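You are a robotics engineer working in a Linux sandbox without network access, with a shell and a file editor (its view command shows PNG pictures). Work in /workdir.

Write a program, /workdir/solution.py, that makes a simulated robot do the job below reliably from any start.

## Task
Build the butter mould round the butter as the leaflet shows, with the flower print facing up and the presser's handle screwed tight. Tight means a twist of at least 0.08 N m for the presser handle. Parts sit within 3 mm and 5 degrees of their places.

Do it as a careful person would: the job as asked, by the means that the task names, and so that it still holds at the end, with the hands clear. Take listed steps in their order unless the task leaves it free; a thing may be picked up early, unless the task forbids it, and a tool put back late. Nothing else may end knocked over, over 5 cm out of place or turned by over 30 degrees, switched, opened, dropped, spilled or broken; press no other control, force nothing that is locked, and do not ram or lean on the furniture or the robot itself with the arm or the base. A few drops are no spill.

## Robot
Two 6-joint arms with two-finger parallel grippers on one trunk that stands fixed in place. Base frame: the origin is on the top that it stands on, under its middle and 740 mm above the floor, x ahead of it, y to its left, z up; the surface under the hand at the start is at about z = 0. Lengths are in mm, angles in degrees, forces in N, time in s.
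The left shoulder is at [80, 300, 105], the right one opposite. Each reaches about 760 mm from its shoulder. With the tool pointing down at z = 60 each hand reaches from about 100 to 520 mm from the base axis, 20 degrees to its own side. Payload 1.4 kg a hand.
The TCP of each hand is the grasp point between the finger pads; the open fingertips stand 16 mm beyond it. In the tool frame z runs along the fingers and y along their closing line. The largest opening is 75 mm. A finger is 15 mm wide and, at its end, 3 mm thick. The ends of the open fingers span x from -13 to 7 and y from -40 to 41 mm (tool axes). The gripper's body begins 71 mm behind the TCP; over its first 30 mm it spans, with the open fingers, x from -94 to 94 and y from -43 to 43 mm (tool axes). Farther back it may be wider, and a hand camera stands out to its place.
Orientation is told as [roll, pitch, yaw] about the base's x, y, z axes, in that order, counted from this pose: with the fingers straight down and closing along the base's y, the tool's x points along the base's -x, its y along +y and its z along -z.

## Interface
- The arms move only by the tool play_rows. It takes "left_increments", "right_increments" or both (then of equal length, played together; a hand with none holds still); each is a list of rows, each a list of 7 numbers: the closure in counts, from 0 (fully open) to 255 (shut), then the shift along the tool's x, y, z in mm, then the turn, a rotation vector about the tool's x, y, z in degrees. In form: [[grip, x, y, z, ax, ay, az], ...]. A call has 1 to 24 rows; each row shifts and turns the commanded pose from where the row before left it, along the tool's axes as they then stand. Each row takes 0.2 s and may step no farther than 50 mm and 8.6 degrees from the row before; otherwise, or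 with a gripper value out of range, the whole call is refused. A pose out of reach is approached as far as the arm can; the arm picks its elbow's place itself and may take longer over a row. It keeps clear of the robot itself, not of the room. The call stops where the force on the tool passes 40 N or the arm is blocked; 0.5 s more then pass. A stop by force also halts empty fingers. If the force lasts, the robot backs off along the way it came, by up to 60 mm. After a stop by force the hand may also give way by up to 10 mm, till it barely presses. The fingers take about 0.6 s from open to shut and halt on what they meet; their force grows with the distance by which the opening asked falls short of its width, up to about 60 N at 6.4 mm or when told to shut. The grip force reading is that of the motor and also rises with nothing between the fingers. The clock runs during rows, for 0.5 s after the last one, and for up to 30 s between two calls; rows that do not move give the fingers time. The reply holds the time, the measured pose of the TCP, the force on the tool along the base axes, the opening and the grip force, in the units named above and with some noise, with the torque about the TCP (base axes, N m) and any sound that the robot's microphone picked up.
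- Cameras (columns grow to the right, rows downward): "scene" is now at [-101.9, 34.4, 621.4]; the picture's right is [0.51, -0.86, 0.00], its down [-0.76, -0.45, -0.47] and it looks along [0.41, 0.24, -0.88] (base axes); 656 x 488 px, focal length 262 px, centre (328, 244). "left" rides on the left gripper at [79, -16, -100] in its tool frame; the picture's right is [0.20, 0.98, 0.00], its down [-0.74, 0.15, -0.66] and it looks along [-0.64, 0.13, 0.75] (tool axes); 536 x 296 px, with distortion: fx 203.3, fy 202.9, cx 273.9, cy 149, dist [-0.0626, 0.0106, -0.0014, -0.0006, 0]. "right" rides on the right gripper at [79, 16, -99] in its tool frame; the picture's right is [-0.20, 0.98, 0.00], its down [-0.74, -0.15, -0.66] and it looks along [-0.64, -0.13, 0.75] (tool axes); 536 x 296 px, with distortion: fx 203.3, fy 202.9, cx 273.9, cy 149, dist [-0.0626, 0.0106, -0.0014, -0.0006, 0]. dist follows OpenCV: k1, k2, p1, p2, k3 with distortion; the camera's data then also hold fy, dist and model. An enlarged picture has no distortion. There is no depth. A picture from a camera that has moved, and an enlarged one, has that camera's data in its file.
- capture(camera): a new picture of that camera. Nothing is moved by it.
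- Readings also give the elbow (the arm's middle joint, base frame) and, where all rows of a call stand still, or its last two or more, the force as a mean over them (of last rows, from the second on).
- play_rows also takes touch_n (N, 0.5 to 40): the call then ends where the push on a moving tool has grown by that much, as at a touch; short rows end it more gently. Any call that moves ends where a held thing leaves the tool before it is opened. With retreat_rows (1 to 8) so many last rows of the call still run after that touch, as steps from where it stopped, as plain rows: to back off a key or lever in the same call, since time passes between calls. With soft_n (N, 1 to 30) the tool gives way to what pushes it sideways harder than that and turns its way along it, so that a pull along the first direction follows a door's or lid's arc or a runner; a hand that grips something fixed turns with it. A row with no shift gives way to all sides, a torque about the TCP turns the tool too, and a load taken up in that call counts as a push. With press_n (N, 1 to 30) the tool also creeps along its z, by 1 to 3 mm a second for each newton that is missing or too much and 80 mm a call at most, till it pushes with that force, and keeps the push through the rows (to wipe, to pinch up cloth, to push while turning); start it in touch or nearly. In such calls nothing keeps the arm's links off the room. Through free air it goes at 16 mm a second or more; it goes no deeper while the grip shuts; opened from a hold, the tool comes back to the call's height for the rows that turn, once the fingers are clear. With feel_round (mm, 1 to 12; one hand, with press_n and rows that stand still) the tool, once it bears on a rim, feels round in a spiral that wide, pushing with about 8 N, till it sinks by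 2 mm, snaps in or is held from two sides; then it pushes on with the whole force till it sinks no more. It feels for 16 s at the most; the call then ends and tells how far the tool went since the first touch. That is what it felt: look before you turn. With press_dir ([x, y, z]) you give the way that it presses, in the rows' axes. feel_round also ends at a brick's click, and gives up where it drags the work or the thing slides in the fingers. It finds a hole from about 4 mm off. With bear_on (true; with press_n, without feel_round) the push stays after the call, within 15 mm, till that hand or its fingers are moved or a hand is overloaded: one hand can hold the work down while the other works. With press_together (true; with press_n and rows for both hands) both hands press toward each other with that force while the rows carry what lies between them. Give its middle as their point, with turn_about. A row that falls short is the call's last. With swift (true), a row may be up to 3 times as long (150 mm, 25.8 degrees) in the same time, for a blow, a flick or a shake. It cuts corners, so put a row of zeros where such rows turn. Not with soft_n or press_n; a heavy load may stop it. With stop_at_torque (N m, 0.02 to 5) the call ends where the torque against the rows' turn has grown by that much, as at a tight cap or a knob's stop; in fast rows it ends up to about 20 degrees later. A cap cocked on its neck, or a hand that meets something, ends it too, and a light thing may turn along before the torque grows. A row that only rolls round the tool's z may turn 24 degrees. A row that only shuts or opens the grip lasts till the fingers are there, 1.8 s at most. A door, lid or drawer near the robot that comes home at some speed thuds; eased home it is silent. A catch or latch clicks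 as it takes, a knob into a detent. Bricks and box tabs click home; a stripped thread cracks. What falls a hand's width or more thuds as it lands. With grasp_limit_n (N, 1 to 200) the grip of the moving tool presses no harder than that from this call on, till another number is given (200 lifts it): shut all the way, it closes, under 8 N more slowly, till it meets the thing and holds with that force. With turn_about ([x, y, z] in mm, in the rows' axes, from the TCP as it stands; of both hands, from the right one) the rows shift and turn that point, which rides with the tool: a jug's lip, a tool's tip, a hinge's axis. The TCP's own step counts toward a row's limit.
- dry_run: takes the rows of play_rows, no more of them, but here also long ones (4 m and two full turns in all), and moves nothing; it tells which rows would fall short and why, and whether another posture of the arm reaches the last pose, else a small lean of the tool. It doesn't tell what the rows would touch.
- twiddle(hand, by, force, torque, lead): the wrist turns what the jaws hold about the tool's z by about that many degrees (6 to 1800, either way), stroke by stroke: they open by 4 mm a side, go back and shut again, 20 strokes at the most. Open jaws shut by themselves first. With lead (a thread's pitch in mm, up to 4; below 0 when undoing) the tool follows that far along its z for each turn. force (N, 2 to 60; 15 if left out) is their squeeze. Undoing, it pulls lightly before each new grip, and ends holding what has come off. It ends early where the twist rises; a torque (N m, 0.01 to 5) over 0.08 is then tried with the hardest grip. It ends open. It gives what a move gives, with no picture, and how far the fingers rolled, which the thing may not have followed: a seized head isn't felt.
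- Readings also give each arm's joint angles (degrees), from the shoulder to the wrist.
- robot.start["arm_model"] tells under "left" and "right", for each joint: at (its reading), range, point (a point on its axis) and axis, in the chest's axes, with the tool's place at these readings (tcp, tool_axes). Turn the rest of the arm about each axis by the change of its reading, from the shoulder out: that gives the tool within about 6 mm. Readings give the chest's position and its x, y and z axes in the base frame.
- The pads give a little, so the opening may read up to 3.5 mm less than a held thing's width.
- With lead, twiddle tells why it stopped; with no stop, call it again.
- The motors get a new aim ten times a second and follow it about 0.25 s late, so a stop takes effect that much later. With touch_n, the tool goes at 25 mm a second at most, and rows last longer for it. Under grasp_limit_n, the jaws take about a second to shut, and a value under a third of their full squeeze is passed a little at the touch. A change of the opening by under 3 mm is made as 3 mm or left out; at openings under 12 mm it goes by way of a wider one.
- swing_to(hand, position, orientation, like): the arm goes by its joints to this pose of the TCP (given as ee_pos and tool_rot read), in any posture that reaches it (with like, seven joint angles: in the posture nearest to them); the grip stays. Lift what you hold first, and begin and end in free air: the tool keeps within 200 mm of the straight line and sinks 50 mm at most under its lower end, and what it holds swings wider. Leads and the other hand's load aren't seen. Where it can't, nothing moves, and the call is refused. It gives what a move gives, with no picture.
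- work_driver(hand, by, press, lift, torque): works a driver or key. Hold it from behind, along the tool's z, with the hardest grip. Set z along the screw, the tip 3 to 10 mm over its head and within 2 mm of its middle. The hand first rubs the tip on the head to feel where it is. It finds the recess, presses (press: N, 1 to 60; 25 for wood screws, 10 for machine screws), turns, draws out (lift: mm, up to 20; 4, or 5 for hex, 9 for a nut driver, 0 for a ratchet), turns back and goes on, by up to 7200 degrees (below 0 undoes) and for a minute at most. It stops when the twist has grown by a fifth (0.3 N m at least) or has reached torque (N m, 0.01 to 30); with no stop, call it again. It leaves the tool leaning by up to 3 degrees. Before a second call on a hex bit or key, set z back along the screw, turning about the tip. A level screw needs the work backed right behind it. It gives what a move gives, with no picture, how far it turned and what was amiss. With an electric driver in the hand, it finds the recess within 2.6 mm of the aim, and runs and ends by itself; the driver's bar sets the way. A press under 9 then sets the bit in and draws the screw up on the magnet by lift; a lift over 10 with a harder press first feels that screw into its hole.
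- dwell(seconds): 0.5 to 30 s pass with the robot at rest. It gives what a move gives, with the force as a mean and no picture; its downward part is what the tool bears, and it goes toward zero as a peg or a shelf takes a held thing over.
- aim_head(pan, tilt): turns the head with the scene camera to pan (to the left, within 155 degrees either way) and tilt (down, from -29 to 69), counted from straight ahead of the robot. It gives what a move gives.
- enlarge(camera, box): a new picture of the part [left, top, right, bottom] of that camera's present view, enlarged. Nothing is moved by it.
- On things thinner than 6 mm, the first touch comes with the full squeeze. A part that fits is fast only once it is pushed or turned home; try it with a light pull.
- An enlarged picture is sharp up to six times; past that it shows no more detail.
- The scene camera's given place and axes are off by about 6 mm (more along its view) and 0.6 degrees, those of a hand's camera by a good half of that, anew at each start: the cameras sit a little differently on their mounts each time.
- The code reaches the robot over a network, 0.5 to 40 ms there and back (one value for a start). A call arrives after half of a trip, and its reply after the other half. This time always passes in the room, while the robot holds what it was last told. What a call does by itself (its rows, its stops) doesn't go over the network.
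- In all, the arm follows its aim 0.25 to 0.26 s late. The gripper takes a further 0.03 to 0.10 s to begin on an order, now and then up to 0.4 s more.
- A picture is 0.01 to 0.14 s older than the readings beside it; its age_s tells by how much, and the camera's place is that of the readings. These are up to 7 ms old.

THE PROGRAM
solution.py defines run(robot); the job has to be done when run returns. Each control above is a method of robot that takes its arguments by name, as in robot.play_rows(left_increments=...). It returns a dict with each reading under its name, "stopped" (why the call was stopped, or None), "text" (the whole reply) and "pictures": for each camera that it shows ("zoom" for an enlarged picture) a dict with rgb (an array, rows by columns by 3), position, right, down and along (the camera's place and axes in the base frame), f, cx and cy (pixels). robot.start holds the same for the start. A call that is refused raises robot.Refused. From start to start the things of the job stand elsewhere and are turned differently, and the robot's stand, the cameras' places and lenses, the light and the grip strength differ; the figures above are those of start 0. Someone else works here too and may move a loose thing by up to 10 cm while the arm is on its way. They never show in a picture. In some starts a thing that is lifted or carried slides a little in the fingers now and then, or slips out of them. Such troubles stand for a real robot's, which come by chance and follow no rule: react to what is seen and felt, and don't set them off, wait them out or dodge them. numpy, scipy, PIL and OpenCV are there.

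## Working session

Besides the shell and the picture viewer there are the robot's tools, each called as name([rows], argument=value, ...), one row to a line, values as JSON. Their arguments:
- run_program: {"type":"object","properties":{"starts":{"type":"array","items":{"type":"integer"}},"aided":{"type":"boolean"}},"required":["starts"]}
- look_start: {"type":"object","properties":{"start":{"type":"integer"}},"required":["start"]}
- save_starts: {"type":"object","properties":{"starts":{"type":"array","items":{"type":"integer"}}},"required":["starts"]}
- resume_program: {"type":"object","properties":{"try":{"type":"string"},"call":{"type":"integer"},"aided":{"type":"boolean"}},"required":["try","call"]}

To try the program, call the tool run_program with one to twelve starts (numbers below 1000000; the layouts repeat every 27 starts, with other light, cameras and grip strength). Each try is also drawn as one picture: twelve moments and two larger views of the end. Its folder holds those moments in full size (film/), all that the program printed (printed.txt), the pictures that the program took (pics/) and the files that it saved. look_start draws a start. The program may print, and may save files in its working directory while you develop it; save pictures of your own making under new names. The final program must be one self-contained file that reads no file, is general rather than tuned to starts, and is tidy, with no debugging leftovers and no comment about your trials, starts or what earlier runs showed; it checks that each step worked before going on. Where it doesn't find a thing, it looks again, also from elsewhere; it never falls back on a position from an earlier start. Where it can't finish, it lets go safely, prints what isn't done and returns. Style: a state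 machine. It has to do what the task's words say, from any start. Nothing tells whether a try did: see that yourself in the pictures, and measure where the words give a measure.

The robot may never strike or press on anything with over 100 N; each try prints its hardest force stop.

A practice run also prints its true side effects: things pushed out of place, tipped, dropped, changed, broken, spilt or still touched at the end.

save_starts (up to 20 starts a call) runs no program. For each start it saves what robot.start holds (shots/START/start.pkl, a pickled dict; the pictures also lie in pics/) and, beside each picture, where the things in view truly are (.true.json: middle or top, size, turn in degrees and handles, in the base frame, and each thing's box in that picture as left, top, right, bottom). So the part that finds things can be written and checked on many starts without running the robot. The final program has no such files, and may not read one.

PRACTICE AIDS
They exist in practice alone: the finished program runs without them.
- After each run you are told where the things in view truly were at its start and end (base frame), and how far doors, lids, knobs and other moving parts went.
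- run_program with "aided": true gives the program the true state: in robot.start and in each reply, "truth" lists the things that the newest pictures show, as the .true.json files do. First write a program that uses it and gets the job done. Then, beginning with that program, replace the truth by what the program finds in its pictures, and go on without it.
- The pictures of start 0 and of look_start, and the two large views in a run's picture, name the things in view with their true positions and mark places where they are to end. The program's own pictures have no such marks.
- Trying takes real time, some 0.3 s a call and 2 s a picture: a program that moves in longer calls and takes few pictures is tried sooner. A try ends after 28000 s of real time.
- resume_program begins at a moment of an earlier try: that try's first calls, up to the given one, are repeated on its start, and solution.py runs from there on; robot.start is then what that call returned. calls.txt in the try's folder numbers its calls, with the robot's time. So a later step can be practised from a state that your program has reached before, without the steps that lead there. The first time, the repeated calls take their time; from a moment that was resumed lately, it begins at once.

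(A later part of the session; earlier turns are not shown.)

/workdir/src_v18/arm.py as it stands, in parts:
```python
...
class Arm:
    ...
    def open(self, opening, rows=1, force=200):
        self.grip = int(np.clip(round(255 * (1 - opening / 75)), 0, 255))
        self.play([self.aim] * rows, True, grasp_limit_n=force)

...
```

```bash
cd /workdir; cat src/eyes.py
```

```text
# ---------------------------------------------------------------- looking

LOOSE = ["leaflet", "crock", "bowl", "base", "rack", "butter", "saucer", "plate", "presser", "yoke 1", "yoke 2", "handle"]
SCENERY = {"leaflet": 0.12, "crock": 0.12, "bowl": 0.12, "saucer": 0.6}


def seated(kind):
    """The play that a part has in its place."""
    if kind == "butter":
        return spread([2.5, 1.5, 0.2, 0.2, 0.2, 1.5])
    return spread([0.8, 0.6, 0.2, 1.2 if BULK[kind][1] < 10 else 0.2, 0.2, 0.7])


def askew(kind, T):
    """The guess that a part has not quite found its way into its place."""
    return T, spread([3, 1, 3, 6, 1.5, 0.5] if kind == "side" else [4, 3, 4, 3, 3, 3]), 0.15


def shut_in(world, name):
    """Whether other parts hold this one in its place."""
    kinds = [kind_of(n) for n in world.things() if world.parent[n] in ("base", "presser")]
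    later, count = {"plate": ("butter", 1), "butter": ("side", 2), "side": ("yoke", 2), "end": ("side", 2),
                    "yoke": ("presser", 1)}.get(kind_of(name), ("handle", 1))
    return kinds.count(later) >= count


def flowered(view, T):
    """Whether the top of the print plate, at this pose, shows the dark flower."""
    pixels = view.project(apply(T, grid(range(-30, 31), range(-12, 13), [BULK["plate"][2]])))
    light = lookup(view.colour, pixels[None])[0, view.covers(pixels), 0]
    trace("flower", len(light), len(light) and np.percentile(light, 10) / np.percentile(light, 75))
    return len(light) > 0 and np.percentile(light, 10) < 0.75 * np.percentile(light, 75)


class Eyes:
    """Takes pictures and brings the world up to date with them."""

    def __init__(self, robot, world):
        self.robot, self.world = robot, world
        self.lens = {camera: View(picture) for camera, picture in robot.start["pictures"].items()}
        self.mount = {side: world.value[side + " camera"] for side in world.arms}
        self.table, self.lost, self.fallen = None, {}, set()

    def snap(self, camera, at=None, span=None):
        """A picture; given a place, one enlarged to show about that many mm round it."""
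        if at is None:
            reply = self.robot.capture(camera=camera)
        else:
            lens = self.lens[camera]
            lens.T = self.world.pose(camera + " camera")
            depth = max((at - lens.T[:3, 3]) @ lens.T[:3, 2], 50.0)
            half = lens.size / 2 * np.clip(span * lens.f / depth / lens.size[1], 1 / 6, 0.9)
            middle = np.clip(lens.project(at), half, lens.size - half)
            reply = self.robot.enlarge(camera=camera, box=np.r_[middle - half, middle + half].round().tolist())
        view = View(reply["pictures"][camera if at is None else "zoom"])
        if camera == "scene":
            self.world.value["head"] = view.T
        else:
            self.world.arms[camera].q = inverse(camera, view.T @ inv(self.mount[camera]))
        view.camera = camera + " camera"
        view.T = self.world.pose(view.camera)
        return view

    def middle(self, name):
        return apply(self.world.pose(name), [0, 0, BULK[kind_of(name)][2] / 2])

    def close_up(self, name):
        return self.snap("scene", self.middle(name), 2.2 * BULK[kind_of(name)][0] + 90)

    def note(self, view, name, tries=0, along=(), least=(0.45, 0.3)):
        """Believe a thing's fit if it is about where it was expected and has this much support, in all and in its weakest way."""
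        s = self.world.sight(view, name, tries, along)
        credible = s.support > least[0] and s.weakest > least[1] and s.amount > 8 and s.surprise < 30
        trace(" note", view.camera[0], name, s.support, s.weakest, int(s.amount), s.surprise, s.move, credible)
        if credible:
            self.world.believe(s)
        return credible

    def agreement(self, views, name, tries=0, along=()):
        """How well a thing fits these pictures about where it is thought to be, from 0 to 1."""
        sightings = [self.world.sight(view, name, tries, along) for view in views]
        weights = np.array([min(s.amount, 40) for s in sightings])
        trace("  whole", np.array([(s.support, s.weakest) for s in sightings]).ravel()) if name == "base" else 0
        return (weights @ [(s.support + s.weakest) / 2 for s in sightings] + 0.38 * 10) / (weights.sum() + 10)

    def weigh(self, views, name, tries, along=()):
        """Fit a thing to these pictures in turn, and tell how well the outcome agrees with all of them."""
        for view in views:
            self.note(view, name, tries, along, (0.35, 0))
        return self.agreement(views, name, 0, along)

    def recheck(self, views, name, guesses, tries=0):
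        """Fit a part where it is thought to be, unless another guess (pose, covariance, handicap) fits clearly better."""
        world = self.world
        before = world.saved()
        outcomes = [(self.weigh(views, name, tries), world.saved())]
        for (T, cov, handicap), order in itertools.product(guesses, (views, views[::-1])):
            if max(outcome[0] for outcome in outcomes) + handicap < 0.78:
                world.restore(before)
                world.put(name, T, cov, world.parent[name])
                outcomes.append((self.weigh(order, name, 4) - handicap, world.saved()))
        best = max(outcomes, key=lambda outcome: outcome[0])
        world.restore((best if best[0] > 0.35 else outcomes[0])[1])
        trace(" MISHAP" if np.abs(untwist(inv(before[0][name]) @ world.value[name])).max() > 2.5 else " no mishap", name, np.array([o[0] for o in outcomes]), untwist(inv(before[0][name]) @ world.value[name]))
        return best[0] > 0.35

    def note_held(self, views, name):
        """Fit a part in the fingers, where it may have swung round the pads or slid."""
        world, T = self.world, self.world.value[name]
        world.loosen(name, spread([0.3, 0, 0.3, 0, 0.3, 0], inv(T)))
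        swung, slid = spread([0.8, 0.3, 0.8, 0.3, 3, 0.3], inv(T)), spread([3, 0.3, 3, 0.5, 4, 0.5], inv(T))
        return self.recheck(views, name, [(T, swung, 0.03), (T, slid, 0.12)])

    def regain_mould(self, views, latest):
        """Find the mould anew, with the head first, if it has been pushed or the arm is farther off than usual."""
        world, before = self.world, self.world.saved()
        settled = [name for name in world.children("base") if name != latest]
        usual = self.agreement(views, "base", 1, settled)
        if usual < 0.6:
            world.loosen("base", spread([7, 7, 0, 0, 0, 2]))
            world.loosen(kind_of(views[0].camera), spread(4 * SLACK))
            anew = self.weigh([views[-1], *views[:-1]], "base", 4, settled)
            trace("REGAIN" if anew > usual + 0.08 else " no regain", usual, anew)
            if anew < usual + 0.08:
                world.restore(before)
            if max(usual, anew) < 0.3:
                raise Setback("the base has been moved")

    def note_mould(self, views, latest=None):
        """Fit the base and the parts on it, of which the latest and the side boards may be askew; returns those still there."""
        world = self.world
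        world.loosen("base", spread([0.2, 0.2, 0, 0, 0, 0.1]))
        self.regain_mould(views, latest)
        for view in views:
            self.note(view, "base", 1, least=(0.4, 0))
        seen = set()
        for name in world.children("base"):
            kind, T = kind_of(name), world.value[name]
            guesses = [(nearest_place(kind, T), seated(kind), 0.06)]
            if name == latest or kind == "side" and not shut_in(world, name):
                guesses.append(askew(kind, T))
            elif kind in ("plate", "butter"):
                self.note(views[0], name)
                seen.add(name)
                continue
            world.loosen(name, spread([0.1, 0.1, 0, 0.3, 0, 0]))
            if self.recheck(views, name, guesses):
                seen.add(name)
        return seen

    def views(self, side, name, span=75):
        """Pictures of a part from a hand, as a whole and close up, and from the head."""
        return [self.snap(side), self.snap(side, self.middle(name), span), self.snap("scene", self.middle(name), 210)]

    def landmarks(self):
        """The things on the table whose shapes are known well, the largest first."""
        names = [n for n in self.world.things() if self.world.parent[n] is None and n not in SCENERY]
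        return sorted(names, key=lambda n: -sum(BULK[kind_of(n)]))

    def in_view(self, view):
        return [n for n in self.landmarks() if self.faces(view, n)]

    def true_up(self, view):
        """Learn how far an arm's readings are off from all things in view together, so that no moved one misleads."""
        world, names = self.world, self.in_view(view)
        if names:
            s = world.sight(view, names[0], 4, names[1:] + [child for n in names for child in world.children(n)])
            trace("true_up", names, s.support, int(s.amount), s.surprise, s.move)
            if s.support > 0.3 and s.amount > 40:
                world.believe(s._replace(after=s.after + 0.02 * s.before))
                return sum(self.note(view, n, 1, world.children(n)) for n in names) > 0
        return False

    def anchor(self, view, leaving=None):
        """Learn where a hand's camera is from the known things that it shows."""
        for name in self.in_view(view):
            if name != leaving:
                self.note(view, name, 3, self.world.children(name))
        view.T = self.world.pose(view.camera)
        return view

    def take_in(self, view, wanted):
        """Fit what stands in a view; if the wanted thing is not where it was, doubt the arm first, then look round for it."""
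        world, side = self.world, kind_of(view.camera)
        wanted = world.parent[wanted] or wanted
        self.anchor(view, wanted)
        before, T, load = world.saved(), world.pose(wanted), world.children(wanted)
        if self.note(view, wanted, 3, load) or load and self.note(view, wanted, 3):
            return True
        if side in world.arms:
            world.loosen(side, spread(3 * SLACK))
            if self.note(view, wanted, 4, load, (0.55, 0.4)):
                return True
            world.restore(before)
        if world.parent[wanted] or world.sight(view, wanted, 0).amount < 12:
            return False
        self.stand(wanted, T, (14, 14, 8))
        if self.note(view, wanted, 4, load, (0.55, 0.4)) or self.search(view, wanted, [levelled(kind_of(wanted), T)], T[:3, 3], 150):
            return True
        world.restore(before)
        return False

    def faces(self, view, name):
        offset = apply(inv(view.T), self.middle(name))
        return 50 < offset[2] < 500 and view.covers(view.project(self.middle(name)), 15)

    def bare(self, points):
        """Whether the head saw nothing but table at these points."""
        return lookup(self.table.maps["table"], self.table.project(points)[None]).mean() > 0.93

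    def on_table(self, points):
        columns, rows = np.clip(self.table.project(points * [1, 1, 0]), 0, self.table.size - 1).astype(int).T
        return self.table.maps["top"][rows, columns] > 0.5

    def stand(self, name, T, doubt=(8, 8, 7)):
        """Suppose a thing at rest on the table."""
        kind, (x, y, yaw) = kind_of(name), doubt
        height, lean = {"handle": (0.7, 2.0), "butter": (2.0, 0.3)}.get(kind, (0.2, 0.1))
        middle = apply(T, [0, 0, BULK[kind][2] / 2])
        self.world.put(name, T, spread([x, y, height, lean, lean, yaw], inv(T) @ shift(*middle)))

    def size_up(self, view, name, T):
        """Fit a thing that only stands in the way, and tell its support; its shape is too rough to learn the camera's place from."""
        doubt = 30 if name == "crock" else 14
        found = fit(SHAPES[name], T, spread([doubt, doubt, 0, 0, 0, 3]), view, self.world.surroundings(view, [name]), 4)
        trace("size_up", name, found.support, found.weakest, untwist(inv(T) @ found.T)[[0, 1, 5]])
        self.stand(name, found.T)
        return found.support

    def holed(self, view, name):
        """Whether a plate shows the dark pin holes of the print plate."""
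        world, eye, ratios = self.world, view.T[:3, 3], [1.0]
        for x in (-42, 42):
            points = apply(world.pose(name), np.c_[np.r_[circle(x, 0, 2, 8), circle(x, 0, 9, 8)], np.full(16, BULK[name][2])])
            if np.median(world.surroundings(view, [name]).cast(eye, points - eye)[0]) > 0.99:
                hole, rim = np.median(lookup(view.colour, view.project(points).reshape(2, 8, 2))[..., 0], 1)
                ratios.append(hole / max(rim, 1))
        return min(ratios) < 0.68

    def identify(self, view, name, T, rest):
        """Put a thing at a place that its colour suggests, and tell how well its edges bear that out."""
        kind, world = kind_of(name), self.world
        stubby = np.ptp(apply(rest, corners(kind))[:, :2], axis=0).max() < 80
        trials, doubt = [], (5, 5, 15) if stubby else (8, 8, 7)
        for yaw in range(0, 360, 45 if stubby else 180 if kind in ("rack", "side", "yoke") else 360):
            self.stand(name, T @ turn("z", yaw) @ rest, doubt)
            trials.append((world.sight(view, name, 1 if stubby else 3, world.children(name)), yaw))
        s, yaw = max(trials, key=lambda trial: trial[0].support * np.sqrt(trial[0].amount))
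        self.stand(name, T @ turn("z", yaw) @ rest, 5 * np.array(doubt))
        size = np.sum(BULK[kind]) * view.f / np.linalg.norm(self.middle(name) - view.T[:3, 3])
        world.believe(s._replace(before=s.H @ world.cov @ s.H.T + UNSHARP))
        view.T = world.pose(view.camera)
        good = s.amount > 0.15 * size and s.surprise < 40
        if kind in ("plate", "presser"):
            good &= self.holed(view, name) == (kind == "plate")
        trace("identify", name, T[:2, 3], s.support, s.weakest, s.amount / size, s.surprise, good)
        return s.support * good

    def search(self, view, name, rests, around=np.zeros(3), reach=np.inf):
        """Find a thing that rests on the table in one of these ways, in this view and within reach of a place."""
        kind, world = kind_of(name), self.world
        leaving = [name, *world.children(name)]
        hidden = cover(view, [apply(world.pose(n), corners(kind_of(n))) for n in world.things()
                              if n not in leaving and (kind_of(n), kind) != ("saucer", "butter")] + world.limb_corners())

        def possible(places):
            return (np.linalg.norm((places - around)[:, :2], axis=1) < reach) & (self.on_table(places) | (kind in SCENERY))

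        if not hasattr(view, "maps"):
            view.maps = colour_maps(view)
        spots = [(*found, rest) for rest in rests for found in spot(kind, outline(kind, rest), view, hidden, 6, possible)]
        before = world.saved()
        outcomes = [(0.3 if kind in SCENERY else 0.45, before)]
        for score, T, rest in sorted(spots, key=lambda found: -found[0]):
            if score < SCENERY.get(kind, 0.25) or outcomes[-1][0] > 0.7:
                break
            world.restore(before)
            if kind in SCENERY:
                support = self.size_up(view, name, T)
            else:
                close = self.snap("scene", T[:3, 3] + 20 * UP, 2.2 * BULK[kind][0] + 90) if view.camera == "scene camera" else view
                support = self.identify(close, name, T, rest)
            outcomes.append((support, world.saved()))
        best = max(outcomes, key=lambda outcome: outcome[0])
        world.restore(best[1])
        return best is not outcomes[0]

    def lose(self, name, fallen=True):
        """Forget a thing's pose; a part is then looked for round where it was, lying any way if it may have fallen."""
        if kind_of(name) in GATES:
            self.lost[name] = self.middle(name) * [1, 1, 0] + 20 * UP, 150
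            (self.fallen.add if fallen else self.fallen.discard)(name)
        self.world.forget(name)

    def missing(self):
        return [name for name in self.lost if name not in self.world.value]

    def widen(self, name):
        """Look farther afield next time, and in the end all over the table."""
        place, reach = self.lost.pop(name)
        if reach < 400:
            self.lost[name] = place, 2 * reach
        else:
            self.fallen.discard(name)

    def refit(self, view, name):
        """Whether a thing is still where it was; a board may have been jolted, so that it leans."""
        world, kind, T = self.world, kind_of(name), self.world.value[name]
        guesses = [(T, spread([3, 0.7, 0.3, 6, 0.3, 0.5]), 0.04)] if kind in ("side", "end") else []
        if world.parent[name] is None:
            world.loosen(name, spread([1, 1, 0, 0, 0, 0], inv(T)))
        elif world.parent[name] == "base":
            guesses.append(askew(kind, T))
            if kind == "butter":
                world.put(name, nearest_place(kind, T), seated(kind), "base")
        return self.recheck([view], name, guesses, 2)

    def unfastened(self):
        """The things that may have moved, each before those that it holds."""
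        world = self.world
        for name in sorted(world.things(), key=lambda n: (world.parent[n] is not None, kind_of(n) != "side")):
            if name not in SCENERY and not (world.parent[name] in ("base", "presser") and shut_in(world, name)):
                yield name

    def review(self, wide):
        """Lose what the head no longer sees where it was; base and rack are looked for with all that they hold."""
        world = self.world
        for name in self.unfastened():
            if self.refit(self.close_up(name), name):
                continue
            trace("review: gone", name)
            if world.children(name):
                self.search(wide, name, [USUAL_REST.get(name, np.eye(4))])
            else:
                self.lose(name, world.parent[name] is not None)

    def clues(self, view, name):
        """What a view tells of a lost part, once the boards that it may have jolted are fitted anew."""
        self.anchor(view)
        for other in self.unfastened():
            if kind_of(other) in ("side", "end") and view.covers(view.project(self.middle(other))):
                self.refit(view, other)
        return Clues(self.world, view, kind_of(name))

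    def lay(self, name, T):
        """Suppose a part at this pose; it belongs to the mould if it is in, or on the way into, one of its places there."""
        world, kind = self.world, kind_of(name)
        parent = "presser" if kind == "handle" else "base"
        if parent in world.value:
            own = inv(world.pose("base")) @ T
            x, y, z, *turns = untwist(inv(nearest_place(kind, own)) @ own)
            if np.hypot(x, y) < 8 and -5 < z < max(GATES[kind][0], 5) and np.linalg.norm(turns) < 20:
                return world.put(name, inv(world.pose(parent)) @ T, spread([2] * 6, centre(kind)), parent)
        world.put(name, T, spread([2.5] * 6, centre(kind)))

    def adopt(self, views, name, poses):
        """Believe the one of these poses, either way round, that close views bear out best; tells whether it is good enough."""
        world, outcomes, tried = self.world, [], []
        before, middle = world.saved(), centre(kind_of(name))
        for T in poses:
            if len(tried) > 2 or any(np.linalg.norm((T @ middle - U @ middle)[:3, 3]) < 4 for U in tried):
                continue
            tried.append(T)
            for flipped in T @ middle @ FLIPS @ inv(middle):
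                world.restore(before)
                self.lay(name, flipped)
                agreement = self.weigh(views, name, 1)
                sightings = [world.sight(view, name, 0) for view in views]
                outcomes.append((sum((s.support - 0.4) * s.amount for s in sightings), agreement, world.saved()))
        _, agreement, best = max(outcomes, key=lambda outcome: outcome[0])
        world.restore(best if agreement > 0.42 else before)
        trace("adopt", name, agreement, np.array([o[0] for o in outcomes]).round())
        if agreement > 0.42:
            self.lay(name, self.right_way_up(views[-1], name))
            self.weigh(views, name, 0)
        return agreement > 0.42

    def right_way_up(self, view, name):
        """Among the poses in which a part has the same outline, the most upright; the print plate's flower tells its top."""
        kind, middle = kind_of(name), centre(kind_of(name))
        alike = turn("x", np.arange(0, 360, 90)) if kind == "butter" else FLIPS[:2 if kind in ("end", "plate") else 1]
        T = max(self.world.pose(name) @ middle @ alike @ inv(middle), key=lambda U: U[2, 2])
        if kind == "plate":
            facing = T if apply(inv(T), view.T[:3, 3])[2] > 6 else T @ middle @ FLIPS[1] @ inv(middle)
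            return facing if flowered(view, facing) else facing @ middle @ FLIPS[1] @ inv(middle)
        return T

    def discover(self, view, any_way=False):
        """Search a view for all that is not known yet."""
        world = self.world
        for name in LOOSE + list(IN_RACK) * any_way:
            kind = kind_of(name)
            if name in world.value or name in self.fallen or kind in SCENERY and view is not self.table:
                continue
            if name == "rack":
                for board in sorted(IN_RACK.keys() - world.value.keys()):
                    world.put(board, IN_RACK[board], spread([2, 0.6, 0.2, 1, 0.1, 0.3]), "rack")
            if not self.search(view, name, [USUAL_REST.get(kind, np.eye(4))] + (toppled(kind) if any_way and kind in GATES else [])):
                world.forget(name)

    def survey(self):
        """Look over the table with the head: is all still where it was, and where is what is not known yet?"""
        view = self.snap("scene")
        view.maps = colour_maps(view)
        if self.table is None:
            view.maps["top"] = table_top(view, cover(view, self.world.limb_corners()))
            self.table = view
        self.review(view)
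        self.discover(view)
```

```bash
cd /workdir; head -5 runs/083_start333/calls.txt | cut -c1-300; awk '{print $1,$2,$3,$4,$5}' runs/083_start333/calls.txt | awk '{k=$0; sub(/^[^ ]+ +[^ ]+ +/,"",k); print}' | sed -n '520,900p' | cut -c1-60 | awk '{printf "%s | ", $0} END {print ""}' | cut -c1-9000
```

```text
1 3.4 s play_rows
2 4.1 s play_rows
3 4.1 s capture
4 5.3 s play_rows
5 5.4 s capture
520 730.0 s capture  | 521 732.3 s play_rows  | 522 737.6 s play_rows  | 523 737.6 s capture  | 524 739.0 s play_rows  | 525 739.1 s capture  | 526 739.1 s enlarge  | 527 740.6 s play_rows  | 528 742.1 s play_rows  | 529 743.0 s play_rows  | 530 745.6 s play_rows  | 531 746.9 s play_rows  | 532 752.4 s play_rows  | 533 756.3 s play_rows  | 534 758.1 s play_rows  | 535 763.6 s play_rows  | 536 768.1 s play_rows  | 537 768.1 s capture  | 538 768.2 s enlarge  | 539 768.4 s enlarge  | 540 768.7 s enlarge  | 541 768.9 s enlarge  | 542 773.7 s play_rows  | 543 780.0 s play_rows  | 544 782.5 s play_rows  | 545 782.5 s capture  | 546 786.4 s play_rows  | 547 786.4 s capture  | 548 790.0 s capture  | 549 790.0 s enlarge  | 550 793.4 s play_rows  | 551 796.4 s play_rows  | 552 796.4 s capture  | 553 797.8 s play_rows  | 554 797.9 s capture  | 555 797.9 s enlarge  | 556 799.2 s play_rows  | 557 800.8 s play_rows  | 558 802.0 s play_rows  | 559 804.3 s play_rows  | 560 805.7 s play_rows  | 561 811.1 s play_rows  | 562 812.0 s play_rows  | 563 812.0 s capture  | 564 813.8 s play_rows  | 565 813.8 s capture  | 566 813.9 s enlarge  | 567 813.9 s enlarge  | 568 815.6 s play_rows  | 569 816.9 s play_rows  | 570 817.7 s play_rows  | 571 818.8 s play_rows  | 572 819.8 s play_rows  | 573 820.7 s play_rows  | 574 822.2 s play_rows  | 575 822.3 s capture  | 576 822.3 s enlarge  | 577 822.3 s enlarge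  | 578 824.3 s play_rows  | 579 824.4 s capture  | 580 824.4 s enlarge  | 581 824.4 s enlarge  | 582 830.2 s play_rows  | 583 835.5 s play_rows  | 584 836.4 s play_rows  | 585 842.0 s play_rows  | 586 847.1 s play_rows  | 587 847.1 s capture  | 588 848.5 s play_rows  | 589 848.5 s capture  | 590 848.6 s enlarge  | 591 850.3 s play_rows  | 592 851.8 s play_rows  | 593 852.9 s play_rows  | 594 854.2 s play_rows  | 595 855.5 s play_rows  | 596 858.0 s play_rows  | 597 859.4 s play_rows  | 598 863.2 s play_rows  | 599 863.2 s capture  | 600 864.5 s play_rows  | 601 864.5 s capture  | 602 864.5 s enlarge  | 603 864.6 s enlarge  | 604 871.2 s play_rows  | 605 871.2 s capture  | 606 871.3 s enlarge  | 607 871.3 s enlarge  | 608 877.8 s play_rows  | 609 878.7 s play_rows  | 610 879.7 s play_rows  | 611 879.7 s capture  | 612 879.7 s enlarge  | 613 879.8 s enlarge  | 614 886.1 s play_rows  | 615 887.0 s play_rows  | 616 887.9 s play_rows  | 617 888.0 s capture  | 618 888.0 s enlarge  | 619 888.0 s enlarge  | 620 894.2 s play_rows  | 621 894.2 s capture  | 622 894.3 s enlarge  | 623 894.3 s enlarge  | 624 900.8 s play_rows  | 625 901.7 s play_rows  | 626 902.6 s play_rows  | 627 903.6 s play_rows  | 628 904.5 s play_rows  | 629 905.4 s play_rows  | 630 906.4 s play_rows  | 631 907.3 s play_rows  | 632 908.3 s play_rows  | 633 909.2 s play_rows  | 634 910.1 s play_rows  | 635 911.1 s play_rows  | 636 912.0 s play_rows  | 637 912.9 s play_rows  | 638 913.9 s play_rows  | 639 914.8 s play_rows  | 640 915.5 s play_rows  | 641 916.5 s play_rows  | 642 921.8 s play_rows  | 643 923.6 s play_rows  | 644 923.6 s capture  | 645 923.6 s enlarge  | 646 923.7 s enlarge  | 647 930.0 s play_rows  | 648 933.7 s play_rows  | 649 934.7 s play_rows  | 650 935.6 s play_rows  | 651 936.5 s play_rows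  | 652 937.5 s play_rows  | 653 938.6 s play_rows  | 654 939.6 s play_rows  | 655 940.6 s play_rows  | 656 941.5 s play_rows  | 657 942.5 s play_rows  | 658 943.4 s play_rows  | 659 944.3 s play_rows  | 660 945.3 s play_rows  | 661 946.2 s play_rows  | 662 947.1 s play_rows  | 663 948.2 s play_rows  | 664 949.1 s play_rows  | 665 950.1 s play_rows  | 666 950.8 s play_rows  | 667 951.9 s play_rows  | 668 957.3 s play_rows  | 669 958.8 s play_rows  | 670 958.9 s capture  | 671 958.9 s enlarge  | 672 958.9 s enlarge  | 673 964.2 s play_rows  | 674 965.1 s play_rows  | 675 968.7 s play_rows  | 676 969.8 s play_rows  | 677 970.7 s play_rows  | 678 971.7 s play_rows  | 679 972.6 s play_rows  | 680 973.5 s play_rows  | 681 974.5 s play_rows  | 682 975.5 s play_rows  | 683 976.5 s play_rows  | 684 977.4 s play_rows  | 685 978.3 s play_rows  | 686 979.3 s play_rows  | 687 980.2 s play_rows  | 688 981.1 s play_rows  | 689 982.1 s play_rows  | 690 983.0 s play_rows  | 691 984.0 s play_rows  | 692 984.9 s play_rows  | 693 985.6 s play_rows  | 694 986.6 s play_rows  | 695 992.1 s play_rows  | 696 993.2 s play_rows  | 697 993.3 s capture  | 698 993.3 s enlarge  | 699 993.4 s enlarge  | 700 1004.0 s play_rows  | 701 1009.5 s play_rows  | 702 1012.8 s play_rows  | 703 1012.8 s capture  | 704 1012.9 s enlarge  | 705 1013.1 s enlarge  | 706 1013.3 s enlarge  | 707 1014.1 s enlarge  | 708 1018.6 s play_rows  | 709 1024.8 s play_rows  | 710 1027.3 s play_rows  | 711 1027.3 s capture  | 712 1029.9 s play_rows  | 713 1030.0 s capture  | 714 1035.2 s play_rows  | 715 1037.8 s play_rows  | 716 1037.8 s capture  | 717 1040.6 s play_rows  | 718 1040.6 s capture  | 719 1044.4 s capture  | 720 1044.4 s enlarge  | 721 1047.4 s play_rows  | 722 1052.9 s play_rows  | 723 1055.2 s play_rows  | 724 1055.2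 s capture  | 725 1055.3 s enlarge  | 726 1055.5 s enlarge  | 727 1055.7 s enlarge  | 728 1056.5 s enlarge  | 729 1061.0 s play_rows  | 730 1067.3 s play_rows  | 731 1071.4 s play_rows  | 732 1071.5 s capture  | 733 1074.0 s play_rows  | 734 1074.0 s capture  | 735 1079.5 s play_rows  | 736 1082.0 s play_rows  | 737 1082.0 s capture  | 738 1084.9 s play_rows  | 739 1084.9 s capture  | 740 1094.6 s play_rows  | 741 1099.4 s play_rows  | 742 1105.6 s play_rows  | 743 1108.1 s play_rows  | 744 1108.1 s capture  | 745 1109.2 s play_rows  | 746 1113.6 s play_rows  | 747 1113.6 s capture  | 748 1116.0 s play_rows  | 749 1116.0 s capture  | 750 1116.3 s capture  | 751 1116.4 s enlarge  | 752 1120.6 s play_rows  | 753 1126.2 s play_rows  | 754 1131.5 s play_rows  | 755 1132.7 s play_rows  | 756 1132.7 s capture  | 757 1132.7 s enlarge  | 758 1133.0 s enlarge  | 759 1133.2 s enlarge  | 760 1133.9 s enlarge  | 761 1139.5 s play_rows  | 762 1143.6 s play_rows  | 763 1143.7 s capture  | 764 1145.7 s play_rows  | 765 1145.7 s capture  | 766 1151.1 s play_rows  | 767 1153.3 s play_rows  | 768 1153.3 s capture  | 769 1155.9 s play_rows  | 770 1155.9 s capture  | 771 1159.2 s capture  | 772 1159.3 s enlarge  | 773 1163.9 s play_rows  | 774 1167.5 s play_rows  | 775 1167.5 s capture  | 776 1167.6 s enlarge  | 777 1167.8 s enlarge  | 778 1168.1 s enlarge  | 779 1168.8 s enlarge  | 780 1169.3 s enlarge  | 781 1169.8 s enlarge  | 782 1170.2 s enlarge  | 783 1170.7 s enlarge  | 784 1171.1 s enlarge  | 785 1175.1 s play_rows  | 786 1175.1 s capture  | 787 1175.2 s capture  | 788 1175.2 s enlarge  | 789 1175.7 s enlarge  | 790 1176.1 s enlarge  | 791 1176.6 s enlarge  | 792 1177.0 s enlarge  | 793 1177.5 s enlarge  | 794 1178.0 s enlarge  | 795 1178.4 s enlarge  | 796 1178.8 s enlarge  | 797 1179.2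 s enlarge  | 798 1179.6 s enlarge  | 799 1180.0 s enlarge  | 800 1182.8 s play_rows  | 801 1182.9 s capture  | 802 1182.9 s capture  | 803 1183.0 s enlarge  | 804 1183.5 s enlarge  | 805 1184.0 s enlarge  | 806 1184.4 s enlarge  | 807 1184.9 s enlarge  | 808 1185.3 s enlarge  | 809 1185.7 s enlarge  | 810 1186.1 s enlarge  | 811 1186.6 s enlarge  | 812 1187.1 s enlarge  | 813 1187.5 s enlarge  | 814 1188.0 s enlarge  | 815 1190.8 s play_rows  | 816 1190.8 s capture  | 817 1190.9 s capture  | 818 1191.0 s enlarge  | 819 1191.4 s enlarge  | 820 1191.9 s enlarge  | 821 1192.4 s enlarge  | 822 1192.9 s enlarge  | 823 1193.3 s enlarge  | 824 1193.7 s enlarge  | 825 1194.0 s enlarge  | 826 1194.4 s enlarge  | 827 1194.8 s enlarge  | 828 1195.2 s enlarge  | 829 1195.6 s enlarge  | 830 1200.8 s play_rows  | 831 1200.9 s capture  | 832 1200.9 s capture  | 833 1201.0 s enlarge  | 834 1201.5 s enlarge  | 835 1201.9 s enlarge  | 836 1202.4 s enlarge  | 837 1202.9 s enlarge  | 838 1203.3 s enlarge  | 839 1203.7 s enlarge  | 840 1204.1 s enlarge  | 841 1204.5 s enlarge  | 842 1204.9 s enlarge  | 843 1205.3 s enlarge  | 844 1205.7 s enlarge  | 845 1212.5 s play_rows  | 846 1215.7 s play_rows  | 847 1219.8 s play_rows  | 848 1219.8 s capture  | 849 1219.8 s capture  | 850 1220.0 s enlarge  | 851 1220.5 s enlarge  | 852 1221.0 s enlarge  | 853 1221.4 s enlarge  | 854 1221.8 s enlarge  | 855 1222.3 s enlarge  | 856 1222.7 s enlarge  | 857 1223.2 s enlarge  | 858 1223.6 s enlarge  | 859 1224.0 s enlarge  | 860 1224.4 s enlarge  | 861 1224.8 s enlarge  | 862 1227.6 s play_rows  | 863 1227.7 s capture  | 864 1227.7 s capture  | 865 1228.0 s enlarge  | 866 1228.5 s enlarge  | 867 1229.0 s enlarge  | 868 1229.5 s enlarge  | 869 1230.0 s enlarge  | 870 1230.4 s enlarge  | 871 1230.8 s enlarge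  | 872 1231.3 s enlarge  | 873 1231.8 s enlarge  | 874 1232.2 s enlarge  | 875 1232.7 s enlarge  | 876 1233.1 s enlarge  | 877 1235.9 s play_rows  | 878 1235.9 s capture  | 879 1236.0 s capture  | 880 1236.2 s enlarge  | 881 1236.7 s enlarge  | 882 1237.2 s enlarge  | 883 1237.7 s enlarge  | 884 1238.1 s enlarge  | 885 1238.5 s enlarge  | 886 1239.0 s enlarge  | 887 1239.5 s enlarge  | 
```

```bash
cd /workdir; ls runs/083_start333/pics | grep png | awk -F_ '$1>=600 && $1<=730' | tr '\n' ' '; echo; ls runs/083_start333/pics | grep png | head -20 | tr '\n' ' '; cat mont.py; cat src/harness.py; cat tmp/rp.py
```

```text
600_left.png 602_left.png 603_zoom.png 612_left.png 614_left.png 615_zoom.png 616_zoom.png 624_left.png 625_zoom.png 626_zoom.png 628_left.png 629_zoom.png 630_zoom.png 636_right.png 638_right.png 639_zoom.png 649_right.png 651_right.png 652_zoom.png 653_zoom.png 655_right.png 656_zoom.png 657_zoom.png 661_right.png 662_zoom.png 663_zoom.png 667_right.png 668_zoom.png 669_zoom.png 671_right.png 672_zoom.png 673_zoom.png 695_right.png 696_zoom.png 697_zoom.png 722_right.png 723_zoom.png 724_zoom.png 
000_left.png 000_right.png 000_scene.png 003_left.png 006_left.png 013_right.png 015_right.png 019_scene.png 020_zoom.png 021_zoom.png 022_zoom.png 023_zoom.png 024_zoom.png 025_zoom.png 026_zoom.png 027_zoom.png 031_right.png 035_right.png 037_right.png 038_zoom.png import sys
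from PIL import Image
out,cols=sys.argv[1],int(sys.argv[2]); fs=sys.argv[3:]
ims=[Image.open(f).convert('RGB') for f in fs]
w=max(i.width for i in ims);h=max(i.height for i in ims)
W=Image.new('RGB',(w*cols,h*((len(ims)+cols-1)//cols)))
for k,i in enumerate(ims): W.paste(i,(w*(k%cols),h*(k//cols)))
W.save(out)


# ================================================================ development harness
import pickle, os, time, traceback
np.set_printoptions(precision=2, suppress=True, linewidth=200)
LOG = open("log.txt", "w")
os.makedirs("ov", exist_ok=True); os.makedirs("ck", exist_ok=True)
class Counted:
    def __init__(s, robot, n=0): s._r, s.n, s.t = robot, n, 0
    def __getattr__(s, k):
        v = getattr(s._r, k)
        if k in ("start", "Refused"): return v
        def call(**kw):
            s.n += 1; r = v(**kw); s.t = r.get("time_s", s.t)
            if r.get("stopped"): trace("STOPPED", k, r["stopped"])
            if "out of reach" in r.get("text", ""): trace("STOPPED reach", r["text"].split("out of reach")[1][:150].replace("\n", " "))
            snd = r.get("sound") or r.get("sounds")
            if snd: trace("SOUND", snd)
            elif any(w in r.get("text", "") for w in ("hear", "sound", "thud", "click", "crack")): trace("TEXT", r["text"][-300:])
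            if "truth" in r: log_truth(r["truth"])
            return r
        return call
KNOWN = []
SHORT = {"butter mould base": "base", "flower print plate": "plate", "chilled butter block": "butter", "grooved side board": "side", "end board": "end", "clamping yoke": "yoke", "presser plate": "presser", "presser handle": "handle"}
def log_truth(things):
    things = things["things"] if isinstance(things, dict) else things
    now = [(SHORT.get(t["name"], t["name"]), *map(int, t["centre"]), int(t["yaw"]), int(t["tilt"])) for t in things]
    new = [t for t in now if t not in KNOWN]
    names = [t[0] for t in now]
    KNOWN[:] = [t for t in KNOWN if t not in now and names.count(t[0]) < (2 if t[0] in ("side", "end", "yoke") else 1)][-30:] + now
    if new: trace(" TRUTH", *["%s(%d,%d,%d y%d t%d)" % t for t in new])
ROBOT = None
def trace(*a):
    print(f"{ROBOT.n:4d} {ROBOT.t:5.0f}", *[f"{x:.2f}" if isinstance(x, (float, np.floating)) else x for x in a], file=LOG, flush=True)
def show(job, view, label, num=None):
    if isinstance(view, list):
        for k, v in enumerate(view): show(job, v, label, ROBOT.n - len(view) + 1 + k)
        return compare(job, label)
    num = num or ROBOT.n
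    w = job.world; view.T = w.pose(view.camera); k = 1.5
    im = cv2.resize(view.rgb, None, fx=k, fy=k, interpolation=cv2.INTER_CUBIC)
    names = [n for n in w.things() if n not in SCENERY and np.linalg.norm(w.pose(n)[:3, 3] - view.T[:3, 3]) < (450 if view.camera != "scene camera" else 2000)]
    for n in names + ([kind_of(view.camera)] if label == "fingers" else []):
        s = Samples(w.shape(n), w.pose(n), view, w.surroundings(view, [n]), 7.0)
        if not len(s.edge): continue
        off, tr = s.offsets(w.pose(n), 2.5)
        for p, o, t in zip(s.pixels, off, tr):
            c = (0, 255, 0) if abs(o) < 0.8 and t > .3 else ((0, 200, 255) if t > .3 else (255, 0, 255))
            cv2.circle(im, tuple(np.round(((p + .5) * k - .5) * 16).astype(int).tolist()), 14, c, -1, cv2.LINE_AA, 4)
    cv2.putText(im, f"{num} {label}", (4, 16), 0, 0.55, (255, 255, 0), 2)
    cv2.imwrite(f"ov/{num:04d}.jpg", im[..., ::-1], [cv2.IMWRITE_JPEG_QUALITY, 88])
def compare(job, label):
    base = [t for t in KNOWN if t[0] == "base"]; name = job.leg.name
    if base and job.leg.goal and name in job.world.value:
        B = job.world.pose("base"); yaw = yaw_of(B) + wrap(base[-1][4] - yaw_of(B), 180)
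        est = apply(inv(B) @ job.world.pose(name), [0, 0, 14.5 if name == "presser" else BULK[kind_of(name)][2] / 2])
        d = [(est - apply(inv(flat(*base[-1][1:3], yaw, 3)), t[1:4]), t[5]) for t in KNOWN if t[0] == kind_of(name)]
        if d: e, tilt = min(d[-2:], key=lambda x: np.linalg.norm(x[0])); trace("  ERR", label, kind_of(name), e, "tilt", float(np.degrees(np.arccos(min(job.world.pose(name)[2, 2], 1)))), tilt)
class Saver(pickle.Pickler):
    def persistent_id(s, o):
        if o is ROBOT: return "ROBOT"
        if isinstance(o, type) and globals().get(o.__name__) is o: return o.__name__
class Loader(pickle.Unpickler):
    def persistent_load(s, k): return globals()[k]
def mark(job, state):
    trace("==", state.__name__, job.leg.name if job.leg else "")
    for v in [job.eyes.table, *job.eyes.lens.values()]:
        if v is not None: v.slopes = {}
    if job.eyes.table is not None: job.eyes.table.maps = {k: job.eyes.table.maps[k] for k in ("table", "top")}; job.eyes.table.colour = None
    for v in job.eyes.lens.values(): v.colour = v.rgb = None
    for a in job.arms.values(): a.reply = {k: v for k, v in a.reply.items() if k != "pictures"}
    if state.__name__ in CHECKPOINTS:
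        with open(f"ck/{ROBOT.n:04d}.pkl", "wb") as f: Saver(f).dump((job, state.__name__, ROBOT.n))
CHECKPOINTS = ("choose", "line_up", "push", "screw", "check", "grasp", "give_up", "carry", "recover", "regrip")
def run(robot):
    global ROBOT
    ROBOT = Counted(robot); t0 = time.time()
    try:
        if RESUME:
            job, state, ROBOT.n = Loader(open(RESUME, "rb")).load()
            job.run(getattr(job, ENTER or state))
        else:
            job = Job(ROBOT); job.run(job.wake)
    except Exception:
        trace(traceback.format_exc()); print(traceback.format_exc()[-600:])
    trace("END real", time.time() - t0, "cpu", time.process_time())
# replay watches: rp.py KINDS RUNGLOB...   (env PATCH = python code applied after loading)
import os,sys,glob,json,re as _re
os.chdir('/workdir'); SRC=''.join(open(f'src/{n}.py').read() for n in 'head kin shape vision find parts arm world rummage eyes plan job'.split())
for a,b in json.loads(os.environ.get('SUB','[]')): assert a in SRC,a; SRC=SRC.replace(a,b)
os.makedirs('/tmp/rp',exist_ok=True); H=open('src/harness.py').read(); os.chdir('/tmp/rp'); exec(SRC+H); os.chdir('/workdir')
from PIL import Image
def pic(f):
    d=json.load(open(f[:-4]+'.json')); d['rgb']=np.array(Image.open(f).convert('RGB')); return d
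class Fake:
    n=0;t=0;dir=None
    class Refused(Exception): pass
    def capture(s,camera): s.n+=1; return {'pictures':{camera:pic(s.files[s.n])}}
    def enlarge(s,camera,box): s.n+=1; return {'pictures':{'zoom':pic(s.files[s.n])}}
def files(d):
    ns=[int(l.split()[0]) for l in open(d+'/calls.txt') if 'capture' in l or 'enlarge' in l]
    fs=[f for f in sorted(glob.glob(d+'/pics/*.png'),key=lambda f:int(f.split('/')[-1].split('_')[0]))]
    return dict(zip(ns[::-1],fs[::-1]))
ROBOT=Fake(); VERB=int(os.environ.get('V',0)); OUT=[]
def trace(*a):
    if a[0]=='  ERR': OUT.append(a[3])
    if VERB: print(ROBOT.n,*[f"{x:.2f}" if isinstance(x,(float,np.floating)) else x for x in a])
draw_=show
def show(job,v,label,num=None):
    if VERB and isinstance(v,list):
        os.chdir('/tmp/rp'); [draw_(job,x,label,ROBOT.n-len(v)+1+k) for k,x in enumerate(v)]; os.chdir('/workdir')
    if isinstance(v,list): compare(job,label)
def known(log,n):
    KNOWN.clear()
    for l in log:
        if ' TRUTH ' in l and int(l.split()[0])<=n:
            now=[(m[0],*map(int,m[1:])) for m in _re.findall(r"(\w+)\((-?\d+),(-?\d+),(-?\d+) y(-?\d+) t(\d+)\)",l)]
            KNOWN[:]=[t for t in KNOWN if t[0] in('side','end','yoke') or t[0] not in [x[0] for x in now]]+now
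def tryw(job):
    try: job.watch()
    except Setback as e: print("setback",ROBOT.dir,ROBOT.n,e)
def load_ck(d,n):
    ROBOT.files=files(d); ROBOT.dir=d; job,state,ROBOT.n=Loader(open(f'{d}/ck/{n:04d}.pkl','rb')).load(); return job
if __name__=='__main__':
  for kind in sys.argv[1].split(','):
    E=[]
    for d in [d for g in sys.argv[2:] for d in sorted(glob.glob(f'runs/{g}*'))]:
        log=open(d+'/log.txt').read().splitlines(); job=None
        for l in log:
            w=l.split()
            if w[2:4]==['==','line_up'] and w[4]==kind and job is None: job=load_ck(d,int(w[0])); OUT.clear()
            elif job and w[2]=='watch': ROBOT.n=int(w[0])-3; known(log,int(w[0])); job.gripping=lambda:True; tryw(job)
            elif job and w[2]=='==':
                if OUT and w[3]!='recover': E.append(OUT[-1]); VERB and print(d,w[0],OUT[-1])
                job=None
    E=np.array(E); print(kind,len(E),'mean',E.mean(0),'rms',np.sqrt((E**2).mean(0)),'worst x',np.sort(np.abs(E[:,0]))[-4:],'y',np.sort(np.abs(E[:,1]))[-3:])
```

```bash
cd /workdir; cat > tmp/map.py <<'E'
import sys,glob
d=sys.argv[1]
ns=[int(l.split()[0]) for l in open(d+'/calls.txt') if 'capture' in l or 'enlarge' in l]
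fs=[f for f in sorted(glob.glob(d+'/pics/*.png'),key=lambda f:int(f.split('/')[-1].split('_')[0]))]
m=dict(zip(ns[::-1],fs[::-1]))
print(*[m[int(a)] for a in sys.argv[2:]])
E
python3 mont.py tmp/m.png 3 $(python3 tmp/map.py runs/083_start333 644 645 646 670 671 672 697 698 699); python3 tmp/map.py runs/083_start333 644 645 646 670 671 672 697 698 699
```

```text
runs/083_start333/pics/695_right.png runs/083_start333/pics/696_zoom.png runs/083_start333/pics/697_zoom.png runs/083_start333/pics/722_right.png runs/083_start333/pics/723_zoom.png runs/083_start333/pics/724_zoom.png runs/083_start333/pics/749_right.png runs/083_start333/pics/750_zoom.png runs/083_start333/pics/751_zoom.png
```

View /workdir/tmp/m.png

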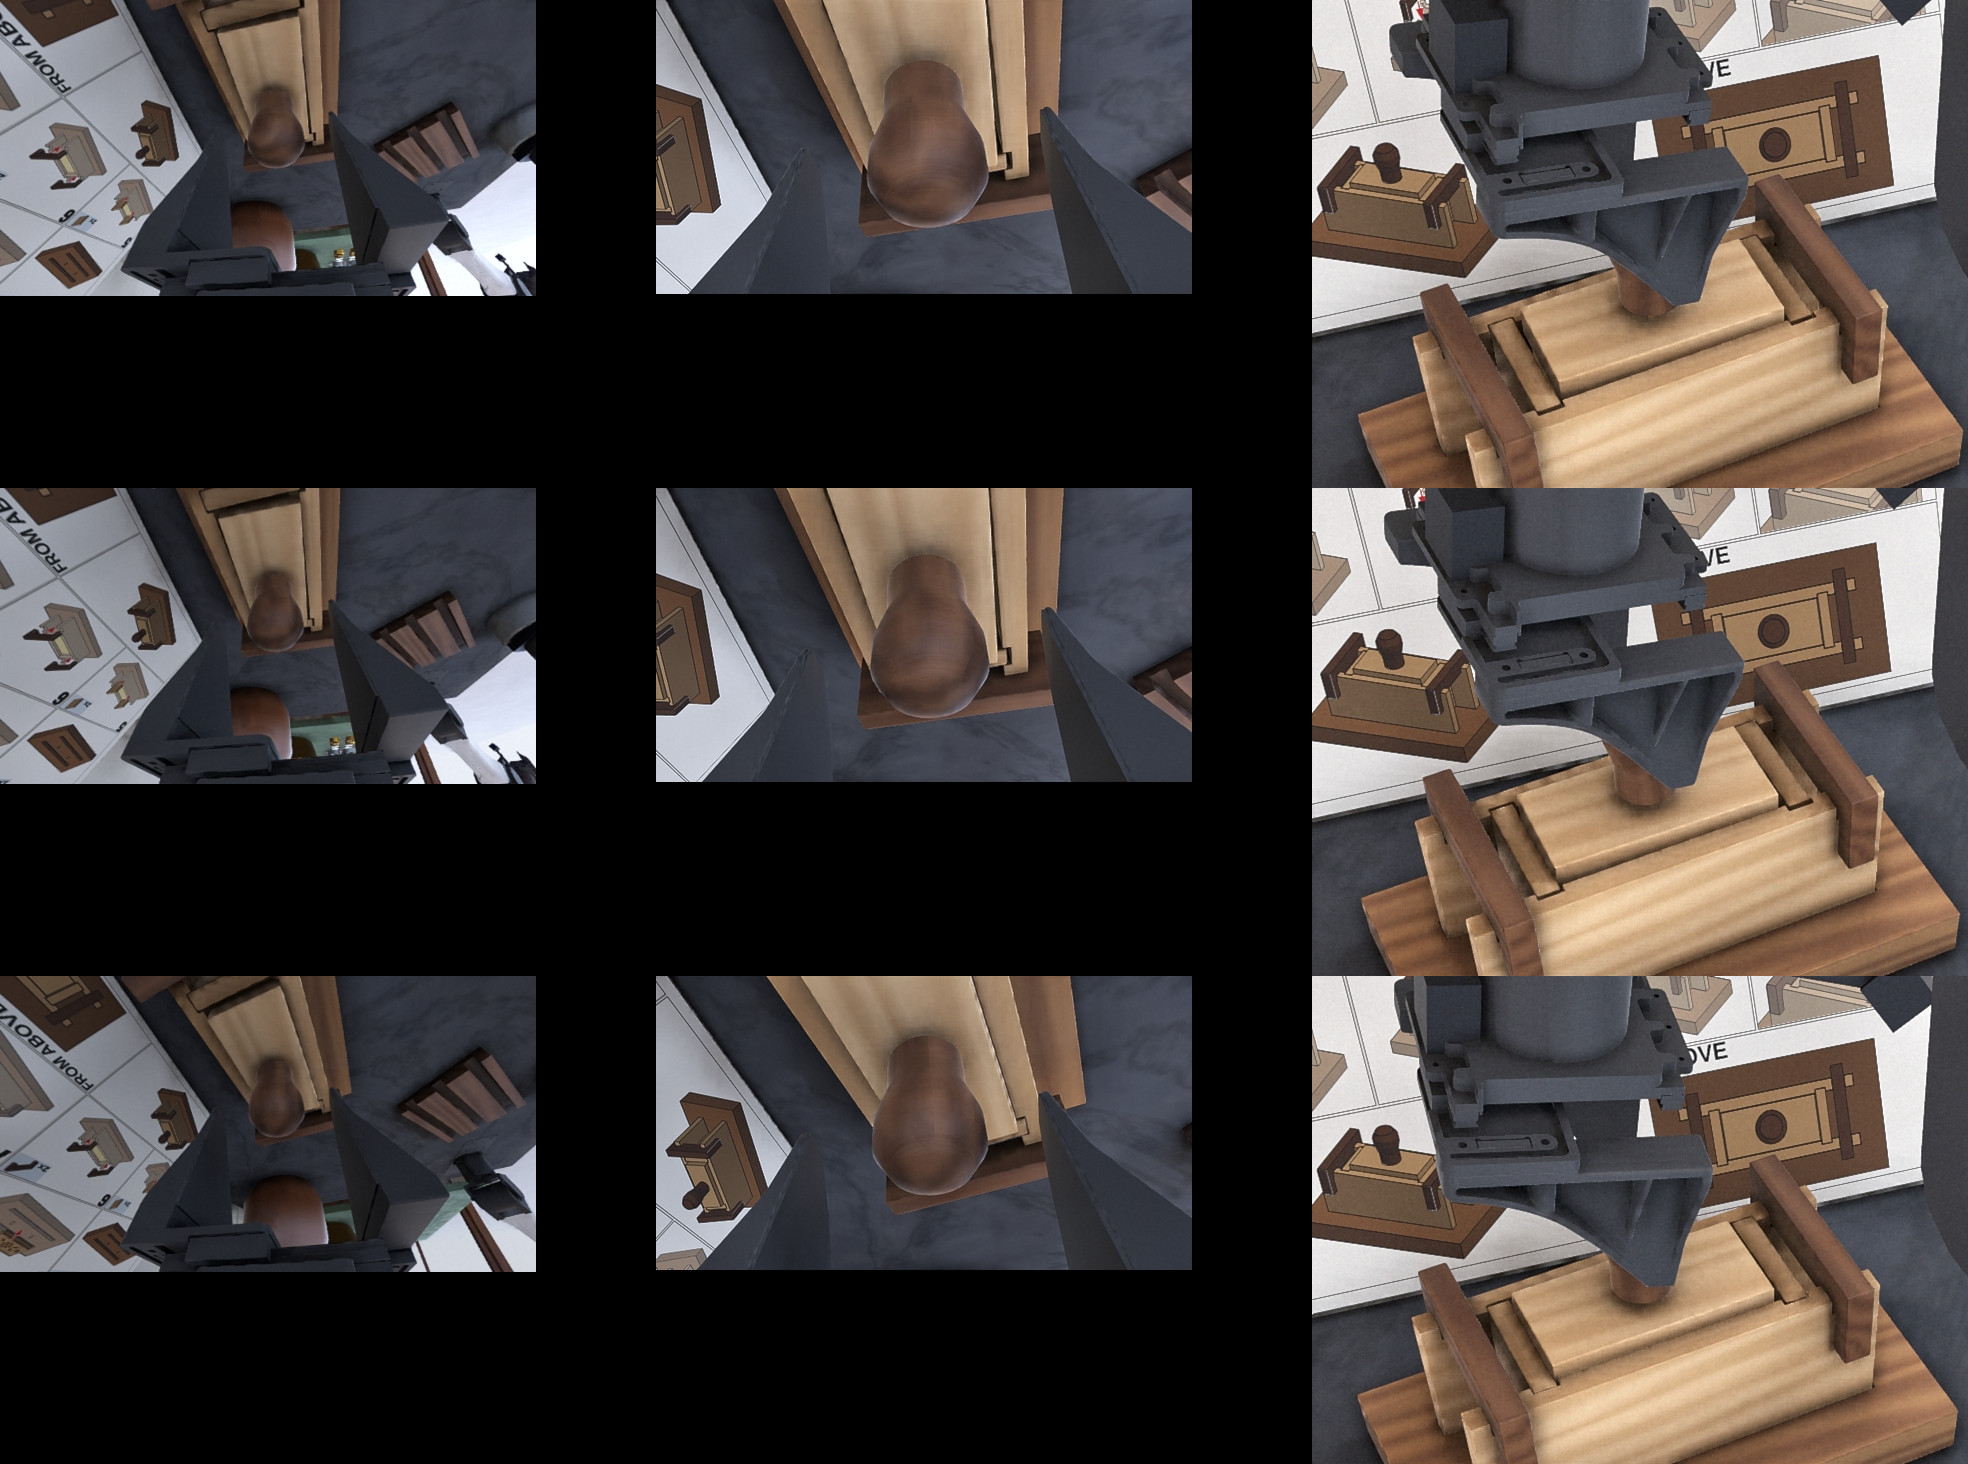

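```bash
cd /workdir; cat build.py; cp solution.py /tmp/check18.py; cmp solution.py final_v18.py && echo same; python3 build.py dev - - ; tail -5 solution.py
```

```text
import sys,re,os
# build.py final | dev [checkpoint [state [extra.py]]]
src=''.join(open(f'/workdir/src/{n}.py').read() for n in 'head kin shape vision find parts arm world rummage eyes plan job'.split())
a=sys.argv[1:]+[None]*4
if a[0]=='final':
    src=''.join(l for l in src.splitlines(True) if not re.match(r'\s*(trace|show|mark)\(',l))
else:
    src+=open('/workdir/src/harness.py').read()+f"RESUME={a[1] and a[1]!='-' and os.path.abspath(a[1])!r}\nENTER={(a[2] if a[2]!='-' else None)!r}\n"+(open(a[3]).read() if a[3] else '')
open('/workdir/solution.py','w').write(src); compile(src,'solution.py','exec'); print(len(src.splitlines()),'lines')
same
2652 lines
    except Exception:
        trace(traceback.format_exc()); print(traceback.format_exc()[-600:])
    trace("END real", time.time() - t0, "cpu", time.process_time())
RESUME=False
ENTER=None
```

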